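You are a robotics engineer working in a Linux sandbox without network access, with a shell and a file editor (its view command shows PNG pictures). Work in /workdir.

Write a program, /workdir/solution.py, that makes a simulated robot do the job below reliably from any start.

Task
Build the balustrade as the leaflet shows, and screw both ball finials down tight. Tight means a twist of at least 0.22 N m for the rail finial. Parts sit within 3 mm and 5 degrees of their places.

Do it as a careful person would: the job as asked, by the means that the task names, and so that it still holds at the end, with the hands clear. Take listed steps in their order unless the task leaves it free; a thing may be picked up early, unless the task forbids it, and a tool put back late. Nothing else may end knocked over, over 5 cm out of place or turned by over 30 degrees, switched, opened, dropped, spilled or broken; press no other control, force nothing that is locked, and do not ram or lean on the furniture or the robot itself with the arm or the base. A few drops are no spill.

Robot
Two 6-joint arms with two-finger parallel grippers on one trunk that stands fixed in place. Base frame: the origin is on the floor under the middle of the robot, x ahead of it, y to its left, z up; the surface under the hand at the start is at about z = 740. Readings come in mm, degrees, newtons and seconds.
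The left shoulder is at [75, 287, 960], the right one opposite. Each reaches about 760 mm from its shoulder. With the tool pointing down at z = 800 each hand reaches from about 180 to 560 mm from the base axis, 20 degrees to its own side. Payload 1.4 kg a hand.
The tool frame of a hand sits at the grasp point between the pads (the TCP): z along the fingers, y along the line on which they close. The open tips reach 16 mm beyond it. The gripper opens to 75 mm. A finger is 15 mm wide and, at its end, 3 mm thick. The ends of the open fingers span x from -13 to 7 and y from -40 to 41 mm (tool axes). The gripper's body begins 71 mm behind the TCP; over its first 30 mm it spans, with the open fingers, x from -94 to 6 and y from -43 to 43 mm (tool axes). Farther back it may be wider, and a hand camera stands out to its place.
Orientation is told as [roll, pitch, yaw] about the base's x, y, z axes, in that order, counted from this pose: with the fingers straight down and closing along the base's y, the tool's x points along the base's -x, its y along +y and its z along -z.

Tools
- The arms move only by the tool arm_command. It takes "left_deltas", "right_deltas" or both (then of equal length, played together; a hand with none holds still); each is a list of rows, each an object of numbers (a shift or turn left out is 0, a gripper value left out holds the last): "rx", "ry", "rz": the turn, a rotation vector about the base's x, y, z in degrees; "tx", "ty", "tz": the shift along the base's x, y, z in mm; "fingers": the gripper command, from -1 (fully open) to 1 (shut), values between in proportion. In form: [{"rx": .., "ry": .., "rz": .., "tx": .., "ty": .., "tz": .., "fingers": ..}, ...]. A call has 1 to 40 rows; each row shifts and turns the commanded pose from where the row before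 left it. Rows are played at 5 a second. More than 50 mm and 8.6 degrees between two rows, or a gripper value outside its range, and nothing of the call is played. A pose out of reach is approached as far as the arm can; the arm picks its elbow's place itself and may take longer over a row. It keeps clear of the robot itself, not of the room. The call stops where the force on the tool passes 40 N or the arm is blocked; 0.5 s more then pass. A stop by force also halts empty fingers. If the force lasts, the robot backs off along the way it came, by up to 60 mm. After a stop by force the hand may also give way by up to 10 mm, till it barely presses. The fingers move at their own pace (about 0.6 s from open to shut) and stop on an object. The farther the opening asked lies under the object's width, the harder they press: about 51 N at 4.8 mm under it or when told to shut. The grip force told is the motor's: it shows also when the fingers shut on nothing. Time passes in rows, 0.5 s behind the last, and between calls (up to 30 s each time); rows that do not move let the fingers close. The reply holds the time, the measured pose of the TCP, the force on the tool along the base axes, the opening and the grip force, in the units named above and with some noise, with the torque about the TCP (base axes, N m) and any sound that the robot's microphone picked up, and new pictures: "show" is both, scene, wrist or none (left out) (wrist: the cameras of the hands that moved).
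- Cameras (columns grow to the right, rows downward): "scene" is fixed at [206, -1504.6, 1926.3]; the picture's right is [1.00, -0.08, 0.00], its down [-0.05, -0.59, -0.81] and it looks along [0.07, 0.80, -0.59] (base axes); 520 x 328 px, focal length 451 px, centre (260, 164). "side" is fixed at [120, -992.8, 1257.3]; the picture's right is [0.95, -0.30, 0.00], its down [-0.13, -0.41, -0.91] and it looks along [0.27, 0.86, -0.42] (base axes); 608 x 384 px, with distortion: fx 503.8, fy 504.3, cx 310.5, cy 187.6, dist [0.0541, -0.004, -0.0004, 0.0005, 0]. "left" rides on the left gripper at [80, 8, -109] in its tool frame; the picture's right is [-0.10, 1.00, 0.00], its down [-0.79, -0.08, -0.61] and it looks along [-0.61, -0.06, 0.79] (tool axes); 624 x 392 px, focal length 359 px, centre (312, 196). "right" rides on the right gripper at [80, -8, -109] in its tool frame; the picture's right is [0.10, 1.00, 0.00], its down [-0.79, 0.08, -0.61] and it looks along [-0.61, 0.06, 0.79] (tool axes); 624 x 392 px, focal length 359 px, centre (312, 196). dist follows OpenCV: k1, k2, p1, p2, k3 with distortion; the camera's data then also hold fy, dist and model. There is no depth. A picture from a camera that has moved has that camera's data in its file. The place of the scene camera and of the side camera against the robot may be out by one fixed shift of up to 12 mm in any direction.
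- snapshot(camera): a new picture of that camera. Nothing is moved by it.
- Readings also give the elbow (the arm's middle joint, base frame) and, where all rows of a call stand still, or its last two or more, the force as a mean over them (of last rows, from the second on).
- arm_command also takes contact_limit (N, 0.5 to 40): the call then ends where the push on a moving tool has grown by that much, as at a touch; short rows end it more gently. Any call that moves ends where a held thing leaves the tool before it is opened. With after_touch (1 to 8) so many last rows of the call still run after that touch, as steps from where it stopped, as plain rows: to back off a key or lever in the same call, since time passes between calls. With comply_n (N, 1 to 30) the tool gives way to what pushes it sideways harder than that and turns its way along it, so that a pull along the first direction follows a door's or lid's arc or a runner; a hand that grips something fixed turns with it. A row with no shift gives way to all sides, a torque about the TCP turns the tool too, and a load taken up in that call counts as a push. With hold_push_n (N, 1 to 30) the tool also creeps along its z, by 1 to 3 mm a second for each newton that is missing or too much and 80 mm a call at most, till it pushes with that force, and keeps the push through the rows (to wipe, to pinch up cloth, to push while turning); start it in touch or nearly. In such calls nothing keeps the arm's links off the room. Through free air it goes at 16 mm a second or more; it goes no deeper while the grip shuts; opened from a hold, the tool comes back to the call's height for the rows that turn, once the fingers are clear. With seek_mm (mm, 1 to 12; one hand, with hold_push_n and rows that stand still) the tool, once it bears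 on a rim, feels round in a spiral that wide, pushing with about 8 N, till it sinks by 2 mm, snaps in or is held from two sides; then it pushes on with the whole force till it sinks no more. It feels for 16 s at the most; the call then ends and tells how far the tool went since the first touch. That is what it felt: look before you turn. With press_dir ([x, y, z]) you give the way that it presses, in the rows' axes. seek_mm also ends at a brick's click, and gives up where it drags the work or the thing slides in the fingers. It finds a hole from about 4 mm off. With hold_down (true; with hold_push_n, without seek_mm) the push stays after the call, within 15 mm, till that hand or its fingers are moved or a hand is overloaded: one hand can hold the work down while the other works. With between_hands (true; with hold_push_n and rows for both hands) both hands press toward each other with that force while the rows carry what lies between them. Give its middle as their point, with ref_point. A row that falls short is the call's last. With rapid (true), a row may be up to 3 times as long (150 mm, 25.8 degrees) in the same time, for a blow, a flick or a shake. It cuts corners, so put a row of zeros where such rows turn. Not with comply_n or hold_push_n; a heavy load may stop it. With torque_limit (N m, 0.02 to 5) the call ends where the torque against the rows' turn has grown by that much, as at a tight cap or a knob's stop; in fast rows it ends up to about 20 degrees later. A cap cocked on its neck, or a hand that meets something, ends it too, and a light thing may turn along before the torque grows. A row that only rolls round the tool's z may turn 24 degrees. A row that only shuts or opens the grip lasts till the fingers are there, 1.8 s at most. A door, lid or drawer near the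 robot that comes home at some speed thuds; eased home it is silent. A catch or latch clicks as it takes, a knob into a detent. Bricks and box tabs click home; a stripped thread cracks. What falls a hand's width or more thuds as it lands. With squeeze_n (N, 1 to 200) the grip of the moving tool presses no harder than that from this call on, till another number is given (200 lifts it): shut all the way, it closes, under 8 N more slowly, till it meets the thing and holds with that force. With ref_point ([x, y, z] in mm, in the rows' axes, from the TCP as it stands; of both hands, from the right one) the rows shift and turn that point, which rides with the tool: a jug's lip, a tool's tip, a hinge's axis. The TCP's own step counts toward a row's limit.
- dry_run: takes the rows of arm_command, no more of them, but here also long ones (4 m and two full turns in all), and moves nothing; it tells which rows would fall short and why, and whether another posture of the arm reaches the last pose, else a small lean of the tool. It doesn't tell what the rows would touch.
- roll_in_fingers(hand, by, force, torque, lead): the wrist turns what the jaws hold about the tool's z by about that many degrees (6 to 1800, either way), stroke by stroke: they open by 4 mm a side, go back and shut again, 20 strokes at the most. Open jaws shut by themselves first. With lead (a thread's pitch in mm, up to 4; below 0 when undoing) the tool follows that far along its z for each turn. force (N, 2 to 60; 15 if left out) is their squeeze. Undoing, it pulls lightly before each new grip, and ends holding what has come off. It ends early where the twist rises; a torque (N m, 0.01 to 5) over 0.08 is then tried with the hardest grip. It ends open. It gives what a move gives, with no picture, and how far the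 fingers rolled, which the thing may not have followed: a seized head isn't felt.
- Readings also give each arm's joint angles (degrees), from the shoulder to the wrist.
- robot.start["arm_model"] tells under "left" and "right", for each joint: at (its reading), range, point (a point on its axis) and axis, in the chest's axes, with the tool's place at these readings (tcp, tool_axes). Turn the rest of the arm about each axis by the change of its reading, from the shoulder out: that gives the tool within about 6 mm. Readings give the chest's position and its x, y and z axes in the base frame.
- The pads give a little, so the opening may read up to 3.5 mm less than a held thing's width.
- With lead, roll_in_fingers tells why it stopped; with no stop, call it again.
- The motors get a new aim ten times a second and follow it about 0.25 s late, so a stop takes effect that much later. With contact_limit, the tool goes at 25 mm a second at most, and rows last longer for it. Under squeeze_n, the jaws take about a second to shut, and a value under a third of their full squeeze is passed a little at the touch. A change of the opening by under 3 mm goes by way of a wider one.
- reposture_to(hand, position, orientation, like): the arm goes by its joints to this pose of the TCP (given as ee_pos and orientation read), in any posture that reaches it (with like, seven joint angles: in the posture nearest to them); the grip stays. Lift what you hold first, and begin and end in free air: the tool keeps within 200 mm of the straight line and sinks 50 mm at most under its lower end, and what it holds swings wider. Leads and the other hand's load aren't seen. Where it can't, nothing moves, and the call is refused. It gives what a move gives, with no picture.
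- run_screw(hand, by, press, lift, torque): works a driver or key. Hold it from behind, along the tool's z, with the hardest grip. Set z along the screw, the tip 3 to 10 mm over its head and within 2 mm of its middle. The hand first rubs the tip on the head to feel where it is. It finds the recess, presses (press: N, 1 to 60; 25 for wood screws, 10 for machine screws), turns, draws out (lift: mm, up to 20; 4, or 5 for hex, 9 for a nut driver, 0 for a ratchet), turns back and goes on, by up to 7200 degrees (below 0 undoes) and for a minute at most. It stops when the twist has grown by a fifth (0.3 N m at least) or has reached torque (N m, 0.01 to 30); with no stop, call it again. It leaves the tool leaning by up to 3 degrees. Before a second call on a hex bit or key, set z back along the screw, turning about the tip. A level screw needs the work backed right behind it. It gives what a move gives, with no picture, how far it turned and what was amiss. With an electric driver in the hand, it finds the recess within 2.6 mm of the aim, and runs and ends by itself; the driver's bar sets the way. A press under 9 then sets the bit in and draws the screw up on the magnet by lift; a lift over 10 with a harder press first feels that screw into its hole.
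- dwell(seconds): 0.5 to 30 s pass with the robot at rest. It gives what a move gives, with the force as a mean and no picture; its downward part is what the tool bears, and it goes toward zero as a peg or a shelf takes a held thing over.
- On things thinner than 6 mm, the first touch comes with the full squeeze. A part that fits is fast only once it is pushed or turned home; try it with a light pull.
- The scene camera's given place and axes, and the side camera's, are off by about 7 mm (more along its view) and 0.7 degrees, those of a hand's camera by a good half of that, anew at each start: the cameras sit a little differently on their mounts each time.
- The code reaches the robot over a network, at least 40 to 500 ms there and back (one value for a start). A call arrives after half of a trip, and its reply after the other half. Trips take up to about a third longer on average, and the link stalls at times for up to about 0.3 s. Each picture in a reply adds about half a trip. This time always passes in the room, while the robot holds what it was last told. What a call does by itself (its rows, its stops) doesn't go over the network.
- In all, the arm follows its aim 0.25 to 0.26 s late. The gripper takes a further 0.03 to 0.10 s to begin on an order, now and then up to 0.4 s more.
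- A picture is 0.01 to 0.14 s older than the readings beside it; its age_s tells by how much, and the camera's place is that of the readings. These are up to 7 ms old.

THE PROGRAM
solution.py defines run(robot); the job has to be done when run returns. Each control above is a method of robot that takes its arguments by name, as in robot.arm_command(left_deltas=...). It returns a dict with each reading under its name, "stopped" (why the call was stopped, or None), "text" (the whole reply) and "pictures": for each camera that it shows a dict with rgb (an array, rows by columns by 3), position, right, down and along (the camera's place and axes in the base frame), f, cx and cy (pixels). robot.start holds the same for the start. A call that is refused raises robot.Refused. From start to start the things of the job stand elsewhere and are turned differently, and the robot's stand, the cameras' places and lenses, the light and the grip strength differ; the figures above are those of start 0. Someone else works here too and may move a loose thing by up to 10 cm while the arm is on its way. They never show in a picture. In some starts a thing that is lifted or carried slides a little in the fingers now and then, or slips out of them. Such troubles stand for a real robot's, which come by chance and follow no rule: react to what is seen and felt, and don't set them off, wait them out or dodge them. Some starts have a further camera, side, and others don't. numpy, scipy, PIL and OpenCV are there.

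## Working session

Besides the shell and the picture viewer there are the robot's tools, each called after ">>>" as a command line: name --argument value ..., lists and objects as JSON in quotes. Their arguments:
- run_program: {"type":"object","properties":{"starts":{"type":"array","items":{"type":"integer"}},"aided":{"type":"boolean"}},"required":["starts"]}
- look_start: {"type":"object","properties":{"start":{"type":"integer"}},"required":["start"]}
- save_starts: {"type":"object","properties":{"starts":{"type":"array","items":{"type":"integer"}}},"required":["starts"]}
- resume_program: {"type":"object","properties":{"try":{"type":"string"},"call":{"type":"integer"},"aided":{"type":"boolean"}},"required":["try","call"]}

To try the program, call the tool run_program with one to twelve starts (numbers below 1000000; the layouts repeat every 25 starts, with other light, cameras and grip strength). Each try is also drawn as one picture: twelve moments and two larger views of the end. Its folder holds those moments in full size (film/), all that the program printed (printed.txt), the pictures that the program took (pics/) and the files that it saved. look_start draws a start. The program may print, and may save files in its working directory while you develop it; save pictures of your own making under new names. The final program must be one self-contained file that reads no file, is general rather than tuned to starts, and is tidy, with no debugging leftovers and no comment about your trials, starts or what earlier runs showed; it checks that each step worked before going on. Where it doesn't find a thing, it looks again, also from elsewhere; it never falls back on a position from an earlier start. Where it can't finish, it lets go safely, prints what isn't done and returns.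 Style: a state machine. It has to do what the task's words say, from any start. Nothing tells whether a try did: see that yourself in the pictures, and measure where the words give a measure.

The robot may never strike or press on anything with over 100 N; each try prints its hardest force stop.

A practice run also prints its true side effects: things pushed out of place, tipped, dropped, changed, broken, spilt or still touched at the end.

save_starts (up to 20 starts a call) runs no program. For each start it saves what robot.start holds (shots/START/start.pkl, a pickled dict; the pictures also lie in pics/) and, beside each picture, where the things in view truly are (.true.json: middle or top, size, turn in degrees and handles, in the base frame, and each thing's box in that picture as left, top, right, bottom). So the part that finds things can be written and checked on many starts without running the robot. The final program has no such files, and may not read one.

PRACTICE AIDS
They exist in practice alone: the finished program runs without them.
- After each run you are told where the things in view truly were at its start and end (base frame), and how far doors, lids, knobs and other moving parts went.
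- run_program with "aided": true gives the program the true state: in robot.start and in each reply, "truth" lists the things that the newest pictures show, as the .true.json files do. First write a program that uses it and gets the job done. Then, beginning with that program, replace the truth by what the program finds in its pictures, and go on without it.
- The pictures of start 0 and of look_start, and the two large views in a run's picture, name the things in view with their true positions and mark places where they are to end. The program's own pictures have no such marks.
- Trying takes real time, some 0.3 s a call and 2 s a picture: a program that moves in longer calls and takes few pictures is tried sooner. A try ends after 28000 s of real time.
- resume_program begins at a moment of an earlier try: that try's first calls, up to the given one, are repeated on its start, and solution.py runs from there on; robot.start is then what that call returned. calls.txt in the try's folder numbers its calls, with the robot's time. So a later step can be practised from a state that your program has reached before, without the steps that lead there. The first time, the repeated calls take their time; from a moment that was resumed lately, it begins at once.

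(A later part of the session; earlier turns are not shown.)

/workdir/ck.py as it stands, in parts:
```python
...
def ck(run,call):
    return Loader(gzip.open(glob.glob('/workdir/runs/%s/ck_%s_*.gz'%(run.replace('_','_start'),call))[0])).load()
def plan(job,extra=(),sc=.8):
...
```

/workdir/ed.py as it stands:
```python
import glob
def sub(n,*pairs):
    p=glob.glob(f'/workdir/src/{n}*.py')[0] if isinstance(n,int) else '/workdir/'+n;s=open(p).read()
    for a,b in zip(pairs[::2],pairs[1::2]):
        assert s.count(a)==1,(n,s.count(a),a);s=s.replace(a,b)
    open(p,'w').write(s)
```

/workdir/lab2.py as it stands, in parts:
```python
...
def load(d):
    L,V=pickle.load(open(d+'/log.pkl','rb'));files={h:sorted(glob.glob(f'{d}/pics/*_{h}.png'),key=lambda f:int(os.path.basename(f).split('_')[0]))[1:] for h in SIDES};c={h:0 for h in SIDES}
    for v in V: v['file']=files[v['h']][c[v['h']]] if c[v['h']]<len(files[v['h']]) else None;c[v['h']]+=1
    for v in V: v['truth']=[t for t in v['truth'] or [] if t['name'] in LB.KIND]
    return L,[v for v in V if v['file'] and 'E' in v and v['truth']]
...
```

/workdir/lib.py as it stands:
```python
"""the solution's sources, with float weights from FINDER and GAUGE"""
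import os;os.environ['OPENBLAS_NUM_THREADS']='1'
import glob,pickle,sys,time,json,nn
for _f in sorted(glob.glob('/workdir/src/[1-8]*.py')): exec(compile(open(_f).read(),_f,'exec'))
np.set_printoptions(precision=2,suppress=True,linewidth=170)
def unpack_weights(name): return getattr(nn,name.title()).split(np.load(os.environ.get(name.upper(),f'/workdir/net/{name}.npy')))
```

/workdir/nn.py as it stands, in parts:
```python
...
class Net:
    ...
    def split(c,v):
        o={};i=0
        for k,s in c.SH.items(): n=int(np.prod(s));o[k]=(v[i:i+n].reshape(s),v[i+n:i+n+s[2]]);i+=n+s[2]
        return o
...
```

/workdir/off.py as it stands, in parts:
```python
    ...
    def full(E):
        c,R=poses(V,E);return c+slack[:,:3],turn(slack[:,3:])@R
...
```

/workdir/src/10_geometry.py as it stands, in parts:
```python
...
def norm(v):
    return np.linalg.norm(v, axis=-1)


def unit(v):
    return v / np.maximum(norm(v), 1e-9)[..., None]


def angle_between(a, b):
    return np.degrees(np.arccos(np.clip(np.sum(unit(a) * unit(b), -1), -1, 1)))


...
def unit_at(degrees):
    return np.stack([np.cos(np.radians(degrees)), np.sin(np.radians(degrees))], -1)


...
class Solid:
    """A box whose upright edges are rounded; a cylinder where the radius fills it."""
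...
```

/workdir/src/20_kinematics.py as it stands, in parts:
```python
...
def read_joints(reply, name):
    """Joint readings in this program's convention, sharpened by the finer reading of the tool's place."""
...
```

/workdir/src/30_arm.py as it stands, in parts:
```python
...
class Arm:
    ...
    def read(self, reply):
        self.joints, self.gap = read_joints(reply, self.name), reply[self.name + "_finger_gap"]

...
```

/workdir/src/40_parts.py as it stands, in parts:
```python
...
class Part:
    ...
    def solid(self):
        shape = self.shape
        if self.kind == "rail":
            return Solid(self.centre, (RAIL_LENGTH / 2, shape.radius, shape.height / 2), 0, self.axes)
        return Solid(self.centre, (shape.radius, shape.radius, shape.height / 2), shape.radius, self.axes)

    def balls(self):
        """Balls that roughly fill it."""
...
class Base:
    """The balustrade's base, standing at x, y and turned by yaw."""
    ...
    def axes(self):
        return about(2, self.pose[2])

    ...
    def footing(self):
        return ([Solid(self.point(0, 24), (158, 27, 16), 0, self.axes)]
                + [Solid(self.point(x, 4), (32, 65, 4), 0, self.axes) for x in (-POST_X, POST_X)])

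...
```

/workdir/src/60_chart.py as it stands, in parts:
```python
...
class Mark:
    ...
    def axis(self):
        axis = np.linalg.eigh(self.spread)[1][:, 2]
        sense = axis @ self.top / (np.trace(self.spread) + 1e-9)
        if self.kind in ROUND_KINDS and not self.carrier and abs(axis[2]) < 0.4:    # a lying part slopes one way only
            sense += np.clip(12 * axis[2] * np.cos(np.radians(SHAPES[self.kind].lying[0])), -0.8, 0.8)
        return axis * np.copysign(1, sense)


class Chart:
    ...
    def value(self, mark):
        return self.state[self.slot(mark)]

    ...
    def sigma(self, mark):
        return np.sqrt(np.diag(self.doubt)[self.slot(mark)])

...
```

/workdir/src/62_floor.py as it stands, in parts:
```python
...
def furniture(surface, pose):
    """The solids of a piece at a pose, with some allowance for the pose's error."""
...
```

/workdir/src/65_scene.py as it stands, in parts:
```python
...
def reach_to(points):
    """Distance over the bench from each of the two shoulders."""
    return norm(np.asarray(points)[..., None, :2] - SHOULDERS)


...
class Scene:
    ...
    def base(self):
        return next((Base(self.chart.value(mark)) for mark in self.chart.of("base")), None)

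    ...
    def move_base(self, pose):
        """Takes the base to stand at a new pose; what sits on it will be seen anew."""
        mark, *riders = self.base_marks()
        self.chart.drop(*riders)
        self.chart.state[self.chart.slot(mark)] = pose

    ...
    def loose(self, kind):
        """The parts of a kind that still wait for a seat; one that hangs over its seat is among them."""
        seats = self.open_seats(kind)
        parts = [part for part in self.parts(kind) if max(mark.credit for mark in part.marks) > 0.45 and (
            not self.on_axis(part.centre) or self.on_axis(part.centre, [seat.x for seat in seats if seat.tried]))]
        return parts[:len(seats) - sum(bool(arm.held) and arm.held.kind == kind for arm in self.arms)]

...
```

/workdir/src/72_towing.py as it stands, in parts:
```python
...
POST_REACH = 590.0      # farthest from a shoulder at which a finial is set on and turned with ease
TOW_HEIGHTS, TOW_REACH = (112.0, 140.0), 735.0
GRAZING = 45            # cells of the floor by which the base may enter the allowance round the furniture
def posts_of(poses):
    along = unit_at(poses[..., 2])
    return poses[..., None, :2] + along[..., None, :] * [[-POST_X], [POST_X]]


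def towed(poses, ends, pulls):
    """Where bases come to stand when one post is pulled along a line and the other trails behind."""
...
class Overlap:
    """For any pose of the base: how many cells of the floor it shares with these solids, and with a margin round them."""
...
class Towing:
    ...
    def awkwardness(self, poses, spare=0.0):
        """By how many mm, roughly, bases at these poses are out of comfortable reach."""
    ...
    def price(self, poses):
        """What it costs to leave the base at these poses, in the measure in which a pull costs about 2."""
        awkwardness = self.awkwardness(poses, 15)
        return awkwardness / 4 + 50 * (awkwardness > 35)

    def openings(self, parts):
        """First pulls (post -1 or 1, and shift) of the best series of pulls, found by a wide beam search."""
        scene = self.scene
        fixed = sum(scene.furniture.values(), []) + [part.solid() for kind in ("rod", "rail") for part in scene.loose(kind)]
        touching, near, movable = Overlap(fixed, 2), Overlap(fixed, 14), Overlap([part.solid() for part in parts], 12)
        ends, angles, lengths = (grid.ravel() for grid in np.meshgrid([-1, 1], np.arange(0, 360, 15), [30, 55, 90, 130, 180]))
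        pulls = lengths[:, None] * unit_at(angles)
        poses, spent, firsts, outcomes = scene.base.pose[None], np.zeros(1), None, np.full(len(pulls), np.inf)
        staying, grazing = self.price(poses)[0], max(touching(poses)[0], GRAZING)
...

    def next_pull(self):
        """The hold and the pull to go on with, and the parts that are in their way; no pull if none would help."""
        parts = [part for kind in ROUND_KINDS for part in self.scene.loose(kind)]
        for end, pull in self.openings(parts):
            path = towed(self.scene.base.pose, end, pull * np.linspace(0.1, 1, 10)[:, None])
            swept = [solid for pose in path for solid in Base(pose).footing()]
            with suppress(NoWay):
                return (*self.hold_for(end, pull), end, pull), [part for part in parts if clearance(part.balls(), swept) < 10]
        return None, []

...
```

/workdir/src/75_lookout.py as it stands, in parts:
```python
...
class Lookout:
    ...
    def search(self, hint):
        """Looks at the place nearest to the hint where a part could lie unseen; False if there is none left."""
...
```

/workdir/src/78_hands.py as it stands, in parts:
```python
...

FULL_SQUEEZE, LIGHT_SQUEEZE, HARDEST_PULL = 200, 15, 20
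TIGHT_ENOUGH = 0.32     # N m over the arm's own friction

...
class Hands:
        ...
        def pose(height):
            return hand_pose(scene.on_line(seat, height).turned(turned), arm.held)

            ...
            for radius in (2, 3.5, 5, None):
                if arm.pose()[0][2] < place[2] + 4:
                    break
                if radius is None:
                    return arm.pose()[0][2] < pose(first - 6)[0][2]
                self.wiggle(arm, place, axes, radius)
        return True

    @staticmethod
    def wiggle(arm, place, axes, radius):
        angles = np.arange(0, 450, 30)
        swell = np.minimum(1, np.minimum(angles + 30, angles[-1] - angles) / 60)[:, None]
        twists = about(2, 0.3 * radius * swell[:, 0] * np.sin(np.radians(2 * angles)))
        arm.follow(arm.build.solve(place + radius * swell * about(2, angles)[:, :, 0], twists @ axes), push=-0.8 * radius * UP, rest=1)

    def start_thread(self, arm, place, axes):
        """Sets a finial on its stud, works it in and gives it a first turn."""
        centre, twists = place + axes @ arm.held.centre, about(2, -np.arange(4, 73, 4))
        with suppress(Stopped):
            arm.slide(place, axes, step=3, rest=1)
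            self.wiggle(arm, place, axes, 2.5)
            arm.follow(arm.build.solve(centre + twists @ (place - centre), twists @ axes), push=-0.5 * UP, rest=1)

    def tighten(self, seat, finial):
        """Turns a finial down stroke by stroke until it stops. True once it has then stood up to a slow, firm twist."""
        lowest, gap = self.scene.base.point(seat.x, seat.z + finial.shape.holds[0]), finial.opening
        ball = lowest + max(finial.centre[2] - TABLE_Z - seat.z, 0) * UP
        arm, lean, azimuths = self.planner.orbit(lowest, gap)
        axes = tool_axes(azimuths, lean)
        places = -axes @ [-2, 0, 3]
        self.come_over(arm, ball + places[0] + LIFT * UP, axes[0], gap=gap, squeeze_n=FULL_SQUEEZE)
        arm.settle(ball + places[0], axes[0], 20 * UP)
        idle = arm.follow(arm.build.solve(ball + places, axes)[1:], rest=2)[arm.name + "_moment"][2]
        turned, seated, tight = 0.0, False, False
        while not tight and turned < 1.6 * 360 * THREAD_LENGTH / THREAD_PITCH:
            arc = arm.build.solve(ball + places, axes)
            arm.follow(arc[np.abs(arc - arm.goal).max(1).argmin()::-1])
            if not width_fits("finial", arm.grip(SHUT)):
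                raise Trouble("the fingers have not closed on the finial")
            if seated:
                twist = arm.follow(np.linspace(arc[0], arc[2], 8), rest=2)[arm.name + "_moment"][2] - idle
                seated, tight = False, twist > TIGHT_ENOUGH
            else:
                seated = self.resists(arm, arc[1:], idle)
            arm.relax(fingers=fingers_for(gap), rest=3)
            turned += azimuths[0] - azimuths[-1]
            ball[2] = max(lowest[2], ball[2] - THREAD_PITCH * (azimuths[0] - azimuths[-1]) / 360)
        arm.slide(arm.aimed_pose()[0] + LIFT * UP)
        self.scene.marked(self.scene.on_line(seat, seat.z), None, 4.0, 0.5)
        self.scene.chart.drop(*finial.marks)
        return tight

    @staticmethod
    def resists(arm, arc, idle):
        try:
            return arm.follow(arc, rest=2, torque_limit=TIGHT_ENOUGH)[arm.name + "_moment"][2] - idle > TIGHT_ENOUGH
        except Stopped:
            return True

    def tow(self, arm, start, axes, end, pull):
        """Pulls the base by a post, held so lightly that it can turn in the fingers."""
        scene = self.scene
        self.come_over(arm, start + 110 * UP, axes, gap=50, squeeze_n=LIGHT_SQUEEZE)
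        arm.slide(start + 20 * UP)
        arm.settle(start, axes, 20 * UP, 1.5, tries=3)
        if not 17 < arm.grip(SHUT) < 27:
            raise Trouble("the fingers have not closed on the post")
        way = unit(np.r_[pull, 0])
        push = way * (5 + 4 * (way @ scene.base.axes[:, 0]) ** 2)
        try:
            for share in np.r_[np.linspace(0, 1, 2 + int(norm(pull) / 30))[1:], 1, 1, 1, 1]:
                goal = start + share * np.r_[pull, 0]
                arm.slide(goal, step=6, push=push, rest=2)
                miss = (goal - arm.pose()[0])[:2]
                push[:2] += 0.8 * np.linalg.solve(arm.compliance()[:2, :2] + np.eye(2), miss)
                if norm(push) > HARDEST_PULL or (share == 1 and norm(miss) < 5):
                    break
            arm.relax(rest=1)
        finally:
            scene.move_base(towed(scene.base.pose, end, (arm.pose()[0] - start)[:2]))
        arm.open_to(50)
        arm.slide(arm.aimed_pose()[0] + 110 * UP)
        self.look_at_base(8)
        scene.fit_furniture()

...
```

```bash
cd /workdir && ls runs/025_start321/ck* runs/025_start308/ck* | tr '\n' ' '; cat > t9.py <<'E'
from ck import *
job=ck('025_321',134);S=job.scene
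for m in S.chart.marks: print(m.kind,S.chart.value(m).round(),'%.1f'%m.credit,m.seen,S.chart.sigma(m).round(1),m.axis().round(1))
L,V=pickle.load(open('runs/025_start321/log.pkl','rb'))
c=L[134];arm=job.arms[0];cmd,goal,E=c[5]['left'];j=read_joints(c[3],'left');print(goal,j)
B=arm.build.balls(np.array([goal,j]),0)
for t in c[3]['truth'] or L[133][3]['truth']: print(t['name'],t['centre'],'%.0f %.0f'%tuple((norm(B[...,:3]-t['centre'])-B[...,3]).min(1)))
cv2.imwrite('v/t.png',plan(job,[Solid(b[:3],(b[3],)*3,b[3]) for b in B[0]],sc=1.0)[:560,:900])
E
python3 t9.py
```

```text
runs/025_start308/ck_108_242.4.gz runs/025_start308/ck_122_272.4.gz runs/025_start308/ck_137_306.9.gz runs/025_start308/ck_153_348.9.gz runs/025_start308/ck_167_387.7.gz runs/025_start308/ck_184_420.7.gz runs/025_start308/ck_197_449.9.gz runs/025_start308/ck_210_481.6.gz runs/025_start308/ck_223_512.1.gz runs/025_start308/ck_240_547.6.gz runs/025_start308/ck_257_581.0.gz runs/025_start308/ck_42_94.8.gz runs/025_start308/ck_60_143.3.gz runs/025_start308/ck_73_171.1.gz runs/025_start308/ck_91_207.8.gz runs/025_start321/ck_115_308.2.gz runs/025_start321/ck_134_351.3.gz runs/025_start321/ck_42_96.8.gz runs/025_start321/ck_59_149.7.gz runs/025_start321/ck_79_203.6.gz runs/025_start321/ck_98_252.4.gz bead [ 593. -257.  757.] 3.0 46 [0.9 0.8 0.3] [-0.  0.  1.]
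eye [359. 240. 780.] 3.0 38 [0.9 0.8 0.6] [-0. -1. -0.]
collar [295. 138. 746.] 3.0 25 [0.8 0.8 0.3] [ 0.  -0.1 -1. ]
base [508. 126.  90.] 3.0 46 [1.1 0.9 0.4] [ 0.4  0.9 -0. ]
sleeve [258. 427. 752.] 3.0 27 [1.2 1.  1.2] [-1.  0. -0.]
sleeve [405. 364. 778.] 3.0 38 [1.  0.8 0.3] [-0. -0. -1.]
cover [506. 318. 764.] 3.0 38 [1.  0.8 0.3] [0. 0. 1.]
finial [433.  32. 763.] 3.0 46 [0.7 0.8 0.3] [-0. -0.  1.]
cover [627. 450. 749.] 3.0 42 [1.2 1.  0.3] [0. 0. 1.]
cup [467. 581. 755.] 3.0 27 [1.4 1.  0.3] [0. 0. 1.]
eye [359. -10. 780.] 3.0 39 [0.8 0.8 0.7] [ 0.   1.  -0.1]
finial [360. -59. 756.] 3.0 34 [0.9 0.9 1.7] [-0.1  1.   0.2]
tip [560. 476. 919.] 3.0 42 [1.2 0.9 0.5] [-0. -0.  1.]
tip [560. 416. 919.] 3.0 42 [1.1 0.8 0.5] [-0.  0.  1.]
bead [279. -98. 772.] 3.0 39 [0.8 0.8 0.3] [-0. -0.  1.]
collar [ 415. -365.  746.] 3.0 46 [1.  0.8 0.3] [ 0.  0. -1.]
urn [ 315. -304.  786.] 3.0 39 [1.  0.9 0.3] [ 0. -0.  1.]
tip [560. 356. 919.] 3.0 43 [1.  0.8 0.4] [-0.  0.  1.]
urn [666. 469. 688.] 0.7 24 [17.8 11.8 29.6] [0.1 0.2 1. ]
[  1.09  24.82  27.01 -76.39  25.99  42.96] [ -0.01  22.45  24.1  -77.01  27.69  42.8 ]
balustrade base [508.0, 125.0, 844.0] 168 155
post foot cover [389.0, 342.0, 764.0] 75 114
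post foot cover [627.0, 449.0, 749.0] 188 177
plain baluster [494.0, 474.0, 837.0] 89 111
plain baluster [472.0, 416.0, 837.0] 45 57
plain baluster [455.0, 366.0, 837.0] 0 27
baluster sleeve [375.0, 412.0, 12.0] 783 817
baluster cup [468.0, 581.0, 755.0] 222 233
baluster sleeve [310.0, 420.0, 778.0] 147 178
baluster bead [594.0, -257.0, 756.0] 547 540
baluster bead [279.0, -99.0, 771.0] 354 362
slim urn [317.0, -305.0, 786.0] 545 547
top rail [360.0, 114.0, 771.0] 147 158
finial collar [296.0, 137.0, 746.0] 161 181
finial collar [416.0, -366.0, 746.0] 611 611
rail finial [432.0, 31.0, 763.0] 231 233
```

```bash
cd /workdir && cat > t9.py <<'E'
from ck import *
job=ck('025_321',115);S=job.scene
fixed = sum(S.furniture.values(), []) + [part.solid() for kind in ("rod", "rail") for part in S.loose(kind)]
P=towed(S.base.pose,1,np.array([-180.,0])*np.linspace(0,1,13)[:,None]);print(Overlap(fixed,2)(P),Overlap(fixed,14)(P))
cv2.imwrite('v/t.png',plan(job,[s for p in P[::3] for s in Base(p).footing()[1:]],sc=1.0)[:620,:1000])
L,V=pickle.load(open('runs/025_start321/log.pkl','rb'))
for c in L[115:135]:
    print(c[0],[(t['centre'][:2],t['yaw']) for t in c[3].get('truth') or [] if 'base' in t['name'] or 'plain' in t['name']])
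E
python3 t9.py
```

```text
[0. 0. 0. 0. 0. 0. 0. 0. 0. 0. 0. 0. 0.] [ 0.  0.  7. 11. 14.  5.  4.  0.  0.  0.  0.  0.  0.]
116 [([616.0, 138.0], -123.0), ([560.0, 475.0], -90.0), ([560.0, 415.0], -90.0), ([560.0, 355.0], -90.0)]
117 [([616.0, 138.0], -123.0), ([560.0, 475.0], -90.0), ([560.0, 415.0], -90.0), ([560.0, 355.0], -90.0)]
118 [([616.0, 138.0], -123.0), ([560.0, 475.0], -90.0), ([560.0, 415.0], -90.0), ([560.0, 355.0], -90.0)]
119 [([616.0, 138.0], -123.0), ([560.0, 475.0], -90.0), ([560.0, 415.0], -90.0), ([560.0, 355.0], -90.0)]
120 [([616.0, 138.0], -123.0), ([560.0, 475.0], -90.0), ([560.0, 415.0], -90.0), ([560.0, 355.0], -90.0)]
121 [([616.0, 138.0], -123.0), ([560.0, 475.0], -90.0), ([560.0, 415.0], -90.0), ([560.0, 355.0], -90.0)]
122 [([616.0, 138.0], -123.0), ([560.0, 475.0], -90.0), ([560.0, 415.0], -90.0), ([560.0, 355.0], -90.0)]
123 [([602.0, 141.0], -118.0), ([560.0, 475.0], -90.0), ([560.0, 415.0], -90.0), ([560.0, 355.0], -90.0)]
124 [([588.0, 141.0], -114.0), ([554.0, 477.0], -92.0), ([551.0, 417.0], -92.0), ([549.0, 357.0], -92.0)]
125 [([569.0, 137.0], -110.0), ([538.0, 476.0], -97.0), ([531.0, 416.0], -96.0), ([525.0, 357.0], -96.0)]
126 [([552.0, 133.0], -105.0), ([523.0, 473.0], -101.0), ([512.0, 415.0], -101.0), ([501.0, 356.0], -101.0)]
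127 [([538.0, 129.0], -101.0), ([509.0, 469.0], -106.0), ([493.0, 412.0], -105.0), ([478.0, 354.0], -105.0)]
128 [([523.0, 126.0], -95.0), ([495.0, 465.0], -110.0), ([475.0, 409.0], -110.0), ([455.0, 352.0], -109.0)]
129 [([509.0, 125.0], -90.0), ([490.0, 463.0], -112.0), ([467.0, 408.0], -112.0), ([445.0, 352.0], -111.0)]
130 [([508.0, 125.0], -90.0), ([490.0, 463.0], -112.0), ([467.0, 408.0], -112.0), ([445.0, 352.0], -111.0)]
131 [([508.0, 125.0], -90.0), ([490.0, 463.0], -112.0), ([467.0, 408.0], -112.0), ([445.0, 352.0], -111.0)]
132 [([508.0, 125.0], -90.0), ([490.0, 463.0], -112.0), ([467.0, 408.0], -112.0), ([445.0, 352.0], -111.0)]
133 [([508.0, 125.0], -90.0), ([490.0, 463.0], -112.0), ([467.0, 408.0], -112.0), ([445.0, 352.0], -111.0)]
134 [([508.0, 125.0], -90.0), ([490.0, 463.0], -112.0), ([467.0, 408.0], -112.0), ([445.0, 352.0], -111.0)]
135 [([508.0, 125.0], -90.0), ([494.0, 474.0], -111.0), ([472.0, 416.0], -111.0), ([455.0, 366.0], -96.0)]
```

View /workdir/v/t.png

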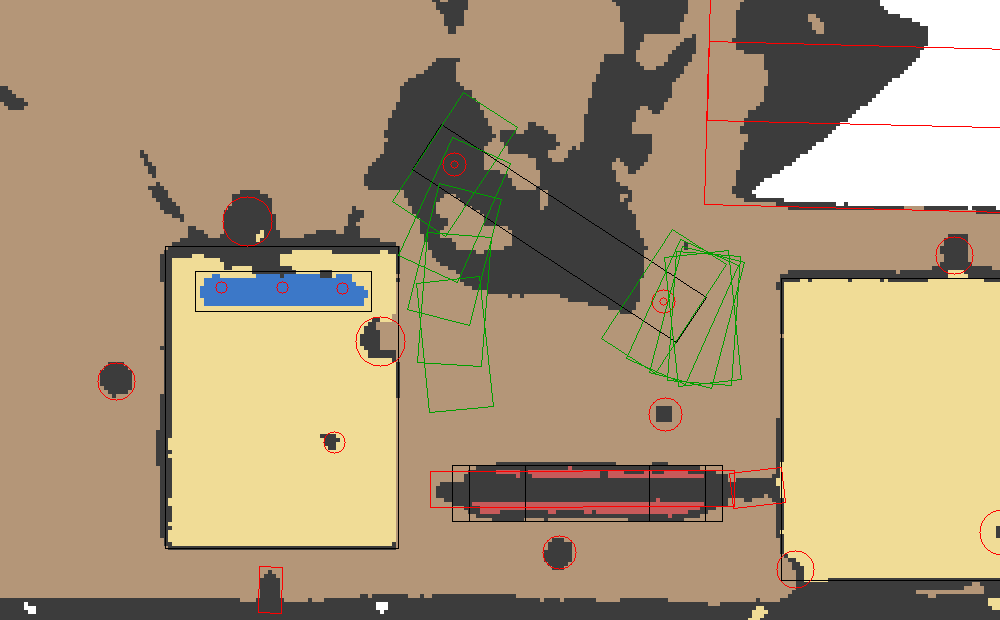

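```bash
cd /workdir && python3 - <<'E'
import sys;sys.path.insert(0,'/workdir')
from ed import sub
s=open('src/72_towing.py').read()
a=s.index('    def openings(self');b=s.index('    def next_pull(')
s=s[:a]+'''    @staticmethod
    def holdable(poses, ends, pulls, limit):
        """Whether an arm reaches a post all along its pull, and by how much the better arm is stretched."""
        post, other = (posts_of(poses)[np.arange(len(poses)), (1 + side * ends) // 2] for side in (1, -1))
        reaches = np.array([reach_to(post), reach_to(post + pulls)])
        under_forearm = angle_between(SHOULDERS - post[:, None], (other - post)[:, None]) < 25
        return (((reaches.max(0) < limit - 45 * under_forearm) & (reaches.min(0) > 340)).any(1),
                np.maximum(reaches.max(0).min(1) - 640, 0))

    def openings(self, parts):
        """First pulls (post -1 or 1, and shift) of the best series of pulls, found by a wide beam search.

        What a foot catches is dragged along, so a pull may close in on the furniture only at its very end."""
        scene = self.scene
        fixed = sum(scene.furniture.values(), []) + [part.solid() for kind in LONG_KINDS for part in scene.loose(kind)]
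        touching, near = Overlap(fixed, 2), Overlap(fixed, 13)
        movable = Overlap([part.solid() for part in parts], 12)
        ends, angles, lengths = map(np.ravel, np.meshgrid([-1, 1], np.arange(0, 360, 15), [18, 32, 55, 90, 130, 180]))
        pulls, shares = lengths[:, None] * unit_at(angles), np.linspace(0, 1, 8)
        poses, spent, firsts, outcomes = scene.base.pose[None], np.zeros(1), None, np.full(len(pulls), np.inf)
        staying, grazing = self.price(poses)[0], max(touching(poses)[0], GRAZING)
        for depth in range(8):
            old, way = map(np.ravel, np.mgrid[:len(poses), :len(pulls)])
            keep, stretch = self.holdable(poses[old], ends[way], pulls[way], TOW_REACH - 15 * (depth > 0))
            old, way, stretch = old[keep], way[keep], stretch[keep]
            path = towed(poses[old, None], ends[way, None], pulls[way, None] * shares[:, None])
            close, touched, crowded = near(path), touching(path), movable(path)
            drag = lengths[way] * ((np.diff(close) > 0) * (1 - shares[:-1])).max(1)
            spent = (spent[old] + 1.5 + lengths[way] / 200 + stretch / 60 + drag / 8 + close.mean(1) / 40
                     + touched.mean(1) / 4 + (crowded.max(1) > crowded[:, 0] * (depth > 0)))
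            order = np.flatnonzero((spent < min(outcomes.min(), staying)) & (drag < 33) & (touched.max(1) <= grazing))
            order = order[np.argsort(spent[order])]
            order = order[np.unique(np.round(path[order, -1] / [8, 12, 4]) @ [1, 1e3, 1e6], return_index=True)[1]]
            if not len(order):
                break
            poses, spent, firsts = path[order, -1], spent[order], (firsts[old] if depth else way)[order]
            left = self.price(poses)
            np.minimum.at(outcomes, firsts, spent + left)
            order = np.argsort(spent + left / 8)[:900]
            poses, spent, firsts = poses[order], spent[order], firsts[order]
        return [(ends[way], pulls[way]) for way in np.argsort(outcomes)[:20] if outcomes[way] < staying]

'''+s[b:]
open('src/72_towing.py','w').write(s)
sub(72,"(112.0, 140.0), 735.0","(112.0, 140.0), 745.0")
sub(78,"""        way = unit(np.r_[pull, 0])
        push = way * (5 + 4 * (way @ scene.base.axes[:, 0]) ** 2)
""","""        way, extra = unit(np.r_[pull, 0]), np.zeros(3)
""",
"""                goal = start + share * np.r_[pull, 0]
""","""                goal, beam = start + share * np.r_[pull, 0], Base(towed(scene.base.pose, end, share * pull)).axes[:, 0]
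                push = FOOT_FRICTION * (way + np.tanh(1.5 * way @ beam) * beam) + extra
""",
"push[:2] += 0.8 *","extra[:2] += 0.8 *",
"FULL_SQUEEZE, LIGHT_SQUEEZE, HARDEST_PULL = 200, 15, 20\n","FULL_SQUEEZE, LIGHT_SQUEEZE = 200, 15\nFOOT_FRICTION, HARDEST_PULL = 5.0, 20.0\n")
E
cat > t8.py <<'E'
from ck import *
import lib
rng=np.random.default_rng(1)
for a in sys.argv[1:]:
    if ':' not in a: a+=':%d'%min(int(f.split('_')[-2]) for f in glob.glob('runs/%s/ck_*'%a.replace('_','_start')))
    job=ck(*a.split(':'));S=job.scene;T=job.towing;print(a,S.base.pose.round(),end=' ');t=time.time();p0=S.base.pose.copy();sw=[]
    fixed = sum(S.furniture.values(), []) + [part.solid() for kind in ("rod", "rail") for part in S.loose(kind)];O=Overlap(fixed,2)
    for i in range(14):
        if T.awkwardness(S.base.pose[None])[0]<=0: print('ok',end=' ');break
        pull,bl=T.next_pull()
        if not pull: print('none',T.awkwardness(S.base.pose[None]),end=' ');break
        arm,st,ax,end,v=pull;q=towed(S.base.pose,end,v+rng.normal(0,3,2))+rng.normal(0,[2,2,1]);print('| %s%d/%d %d (%d %d) t%d%s'%(arm.name[0],st[2]-740,angle_between(ax[:,2],-UP).round(),end,*v,O(q[None])[0],'b'*len(bl)),end=' ',flush=True);S.move_base(q);sw+=Base(q).footing()
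    print(S.base.pose.round(),'%.0fs'%(time.time()-t))
cv2.imwrite('v/t.png',plan(job,sw,sc=1.0)[:620,:1100])
E
python3 t8.py 025_321 025_316 025_324 025_309 025_318 021_179 025_308
```

```text
025_321:42 [702.  97. -12.] | r112/65 -1 (-125 33) t0 | l112/65 1 (46 173) t0 | r112/65 -1 (0 -130) t0 | l112/65 1 (-180 0) t0b ok [495.  99.  84.] 12s
025_316:42 [600. -26.  27.] | l112/65 -1 (38 -38) t0b | l112/75 1 (-173 46) t0b ok [516. -41.  76.] 6s
025_324:42 [590. -84. -17.] | r112/65 -1 (-44 77) t0 | r112/65 1 (-63 -63) t0 ok [503. -60. -49.] 4s
025_309:42 [ 562. -103.    2.] | l112/60 -1 (-91 91) t0 ok [462. -53. -16.] 2s
025_318:42 [505.  26.  -8.] | l112/65 1 (0 180) t0 ok [521. 125.  32.] 2s
021_179:42 [559.  55.  13.] | l112/70 1 (-33 125) t0 | r112/65 -1 (-47 27) t0 ok [520. 129.  29.] 4s
025_308:42 [666.  35. -25.] | r112/65 -1 (-38 38) t0 | r112/85 1 (-23 -86) t0 | r112/75 1 (-53 -14) t0 | l112/65 -1 (17 4) t0 | r112/70 1 (-18 0) t0 | r112/65 1 (-32 0) t0 | r112/65 1 (-53 -14) t0b | l112/65 -1 (-8 15) t0b | r112/65 -1 (-22 22) t40b ok [520.  46. -74.] 44s
```

```bash
cd /workdir && tail -n 3 net/f5.log net/g7.log && ls -la net/*.npy && wc -l src/* && ps aux | grep train | head
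```

```text
==> net/f5.log <==
46 min step 11709 ce 0.1558 off 0.2176 scale 0.1418 hit 0.8908
50 min step 12451 ce 0.1550 off 0.2171 scale 0.1412 hit 0.8896
done 12561

==> net/g7.log <==
66 min step 35184 ce 0.1642 hit 0.9613 off 0.0662 scale 0.0465 axis 0.1598
73 min step 38473 ce 0.1582 hit 0.9632 off 0.0652 scale 0.0455 axis 0.1550
80 min step 41686 ce 0.1466 hit 0.9664 off 0.0634 scale 0.0442 axis 0.1488
-rw-r--r-- 1 agent agent  967616 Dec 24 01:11 net/f1.npy
-rw-r--r-- 1 agent agent  967616 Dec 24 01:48 net/f2.npy
-rw-r--r-- 1 agent agent  967616 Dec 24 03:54 net/f3.npy
-rw-r--r-- 1 agent agent  967616 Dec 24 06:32 net/f4.npy
-rw-r--r-- 1 agent agent  967616 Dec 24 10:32 net/f5.npy
lrwxrwxrwx 1 agent agent       6 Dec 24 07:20 net/finder.npy -> f4.npy
-rw-r--r-- 1 agent agent  999680 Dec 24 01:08 net/g1.npy
-rw-r--r-- 1 agent agent  999680 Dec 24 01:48 net/g2.npy
-rw-r--r-- 1 agent agent  999680 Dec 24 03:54 net/g3.npy
-rw-r--r-- 1 agent agent  999680 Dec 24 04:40 net/g4.npy
-rw-r--r-- 1 agent agent  999680 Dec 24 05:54 net/g5.npy
-rw-r--r-- 1 agent agent  999680 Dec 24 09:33 net/g6.npy
-rw-r--r-- 1 agent agent  999680 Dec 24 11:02 net/g7.npy
lrwxrwxrwx 1 agent agent       6 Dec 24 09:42 net/gauge.npy -> g6.npy
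-rw-r--r-- 1 agent agent 1397056 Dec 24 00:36 net/r1.npy
-rw-r--r-- 1 agent agent 1397056 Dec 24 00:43 net/x1.npy
-rw-r--r-- 1 agent agent 1397056 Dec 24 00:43 net/x2.npy
   142 src/10_geometry.py
   149 src/20_kinematics.py
   254 src/30_arm.py
   146 src/40_parts.py
   184 src/50_eye.py
   288 src/60_chart.py
   100 src/62_floor.py
   200 src/65_scene.py
   269 src/70_planner.py
   132 src/72_towing.py
    98 src/75_lookout.py
   239 src/78_hands.py
   206 src/85_job.py
  2407 total
```

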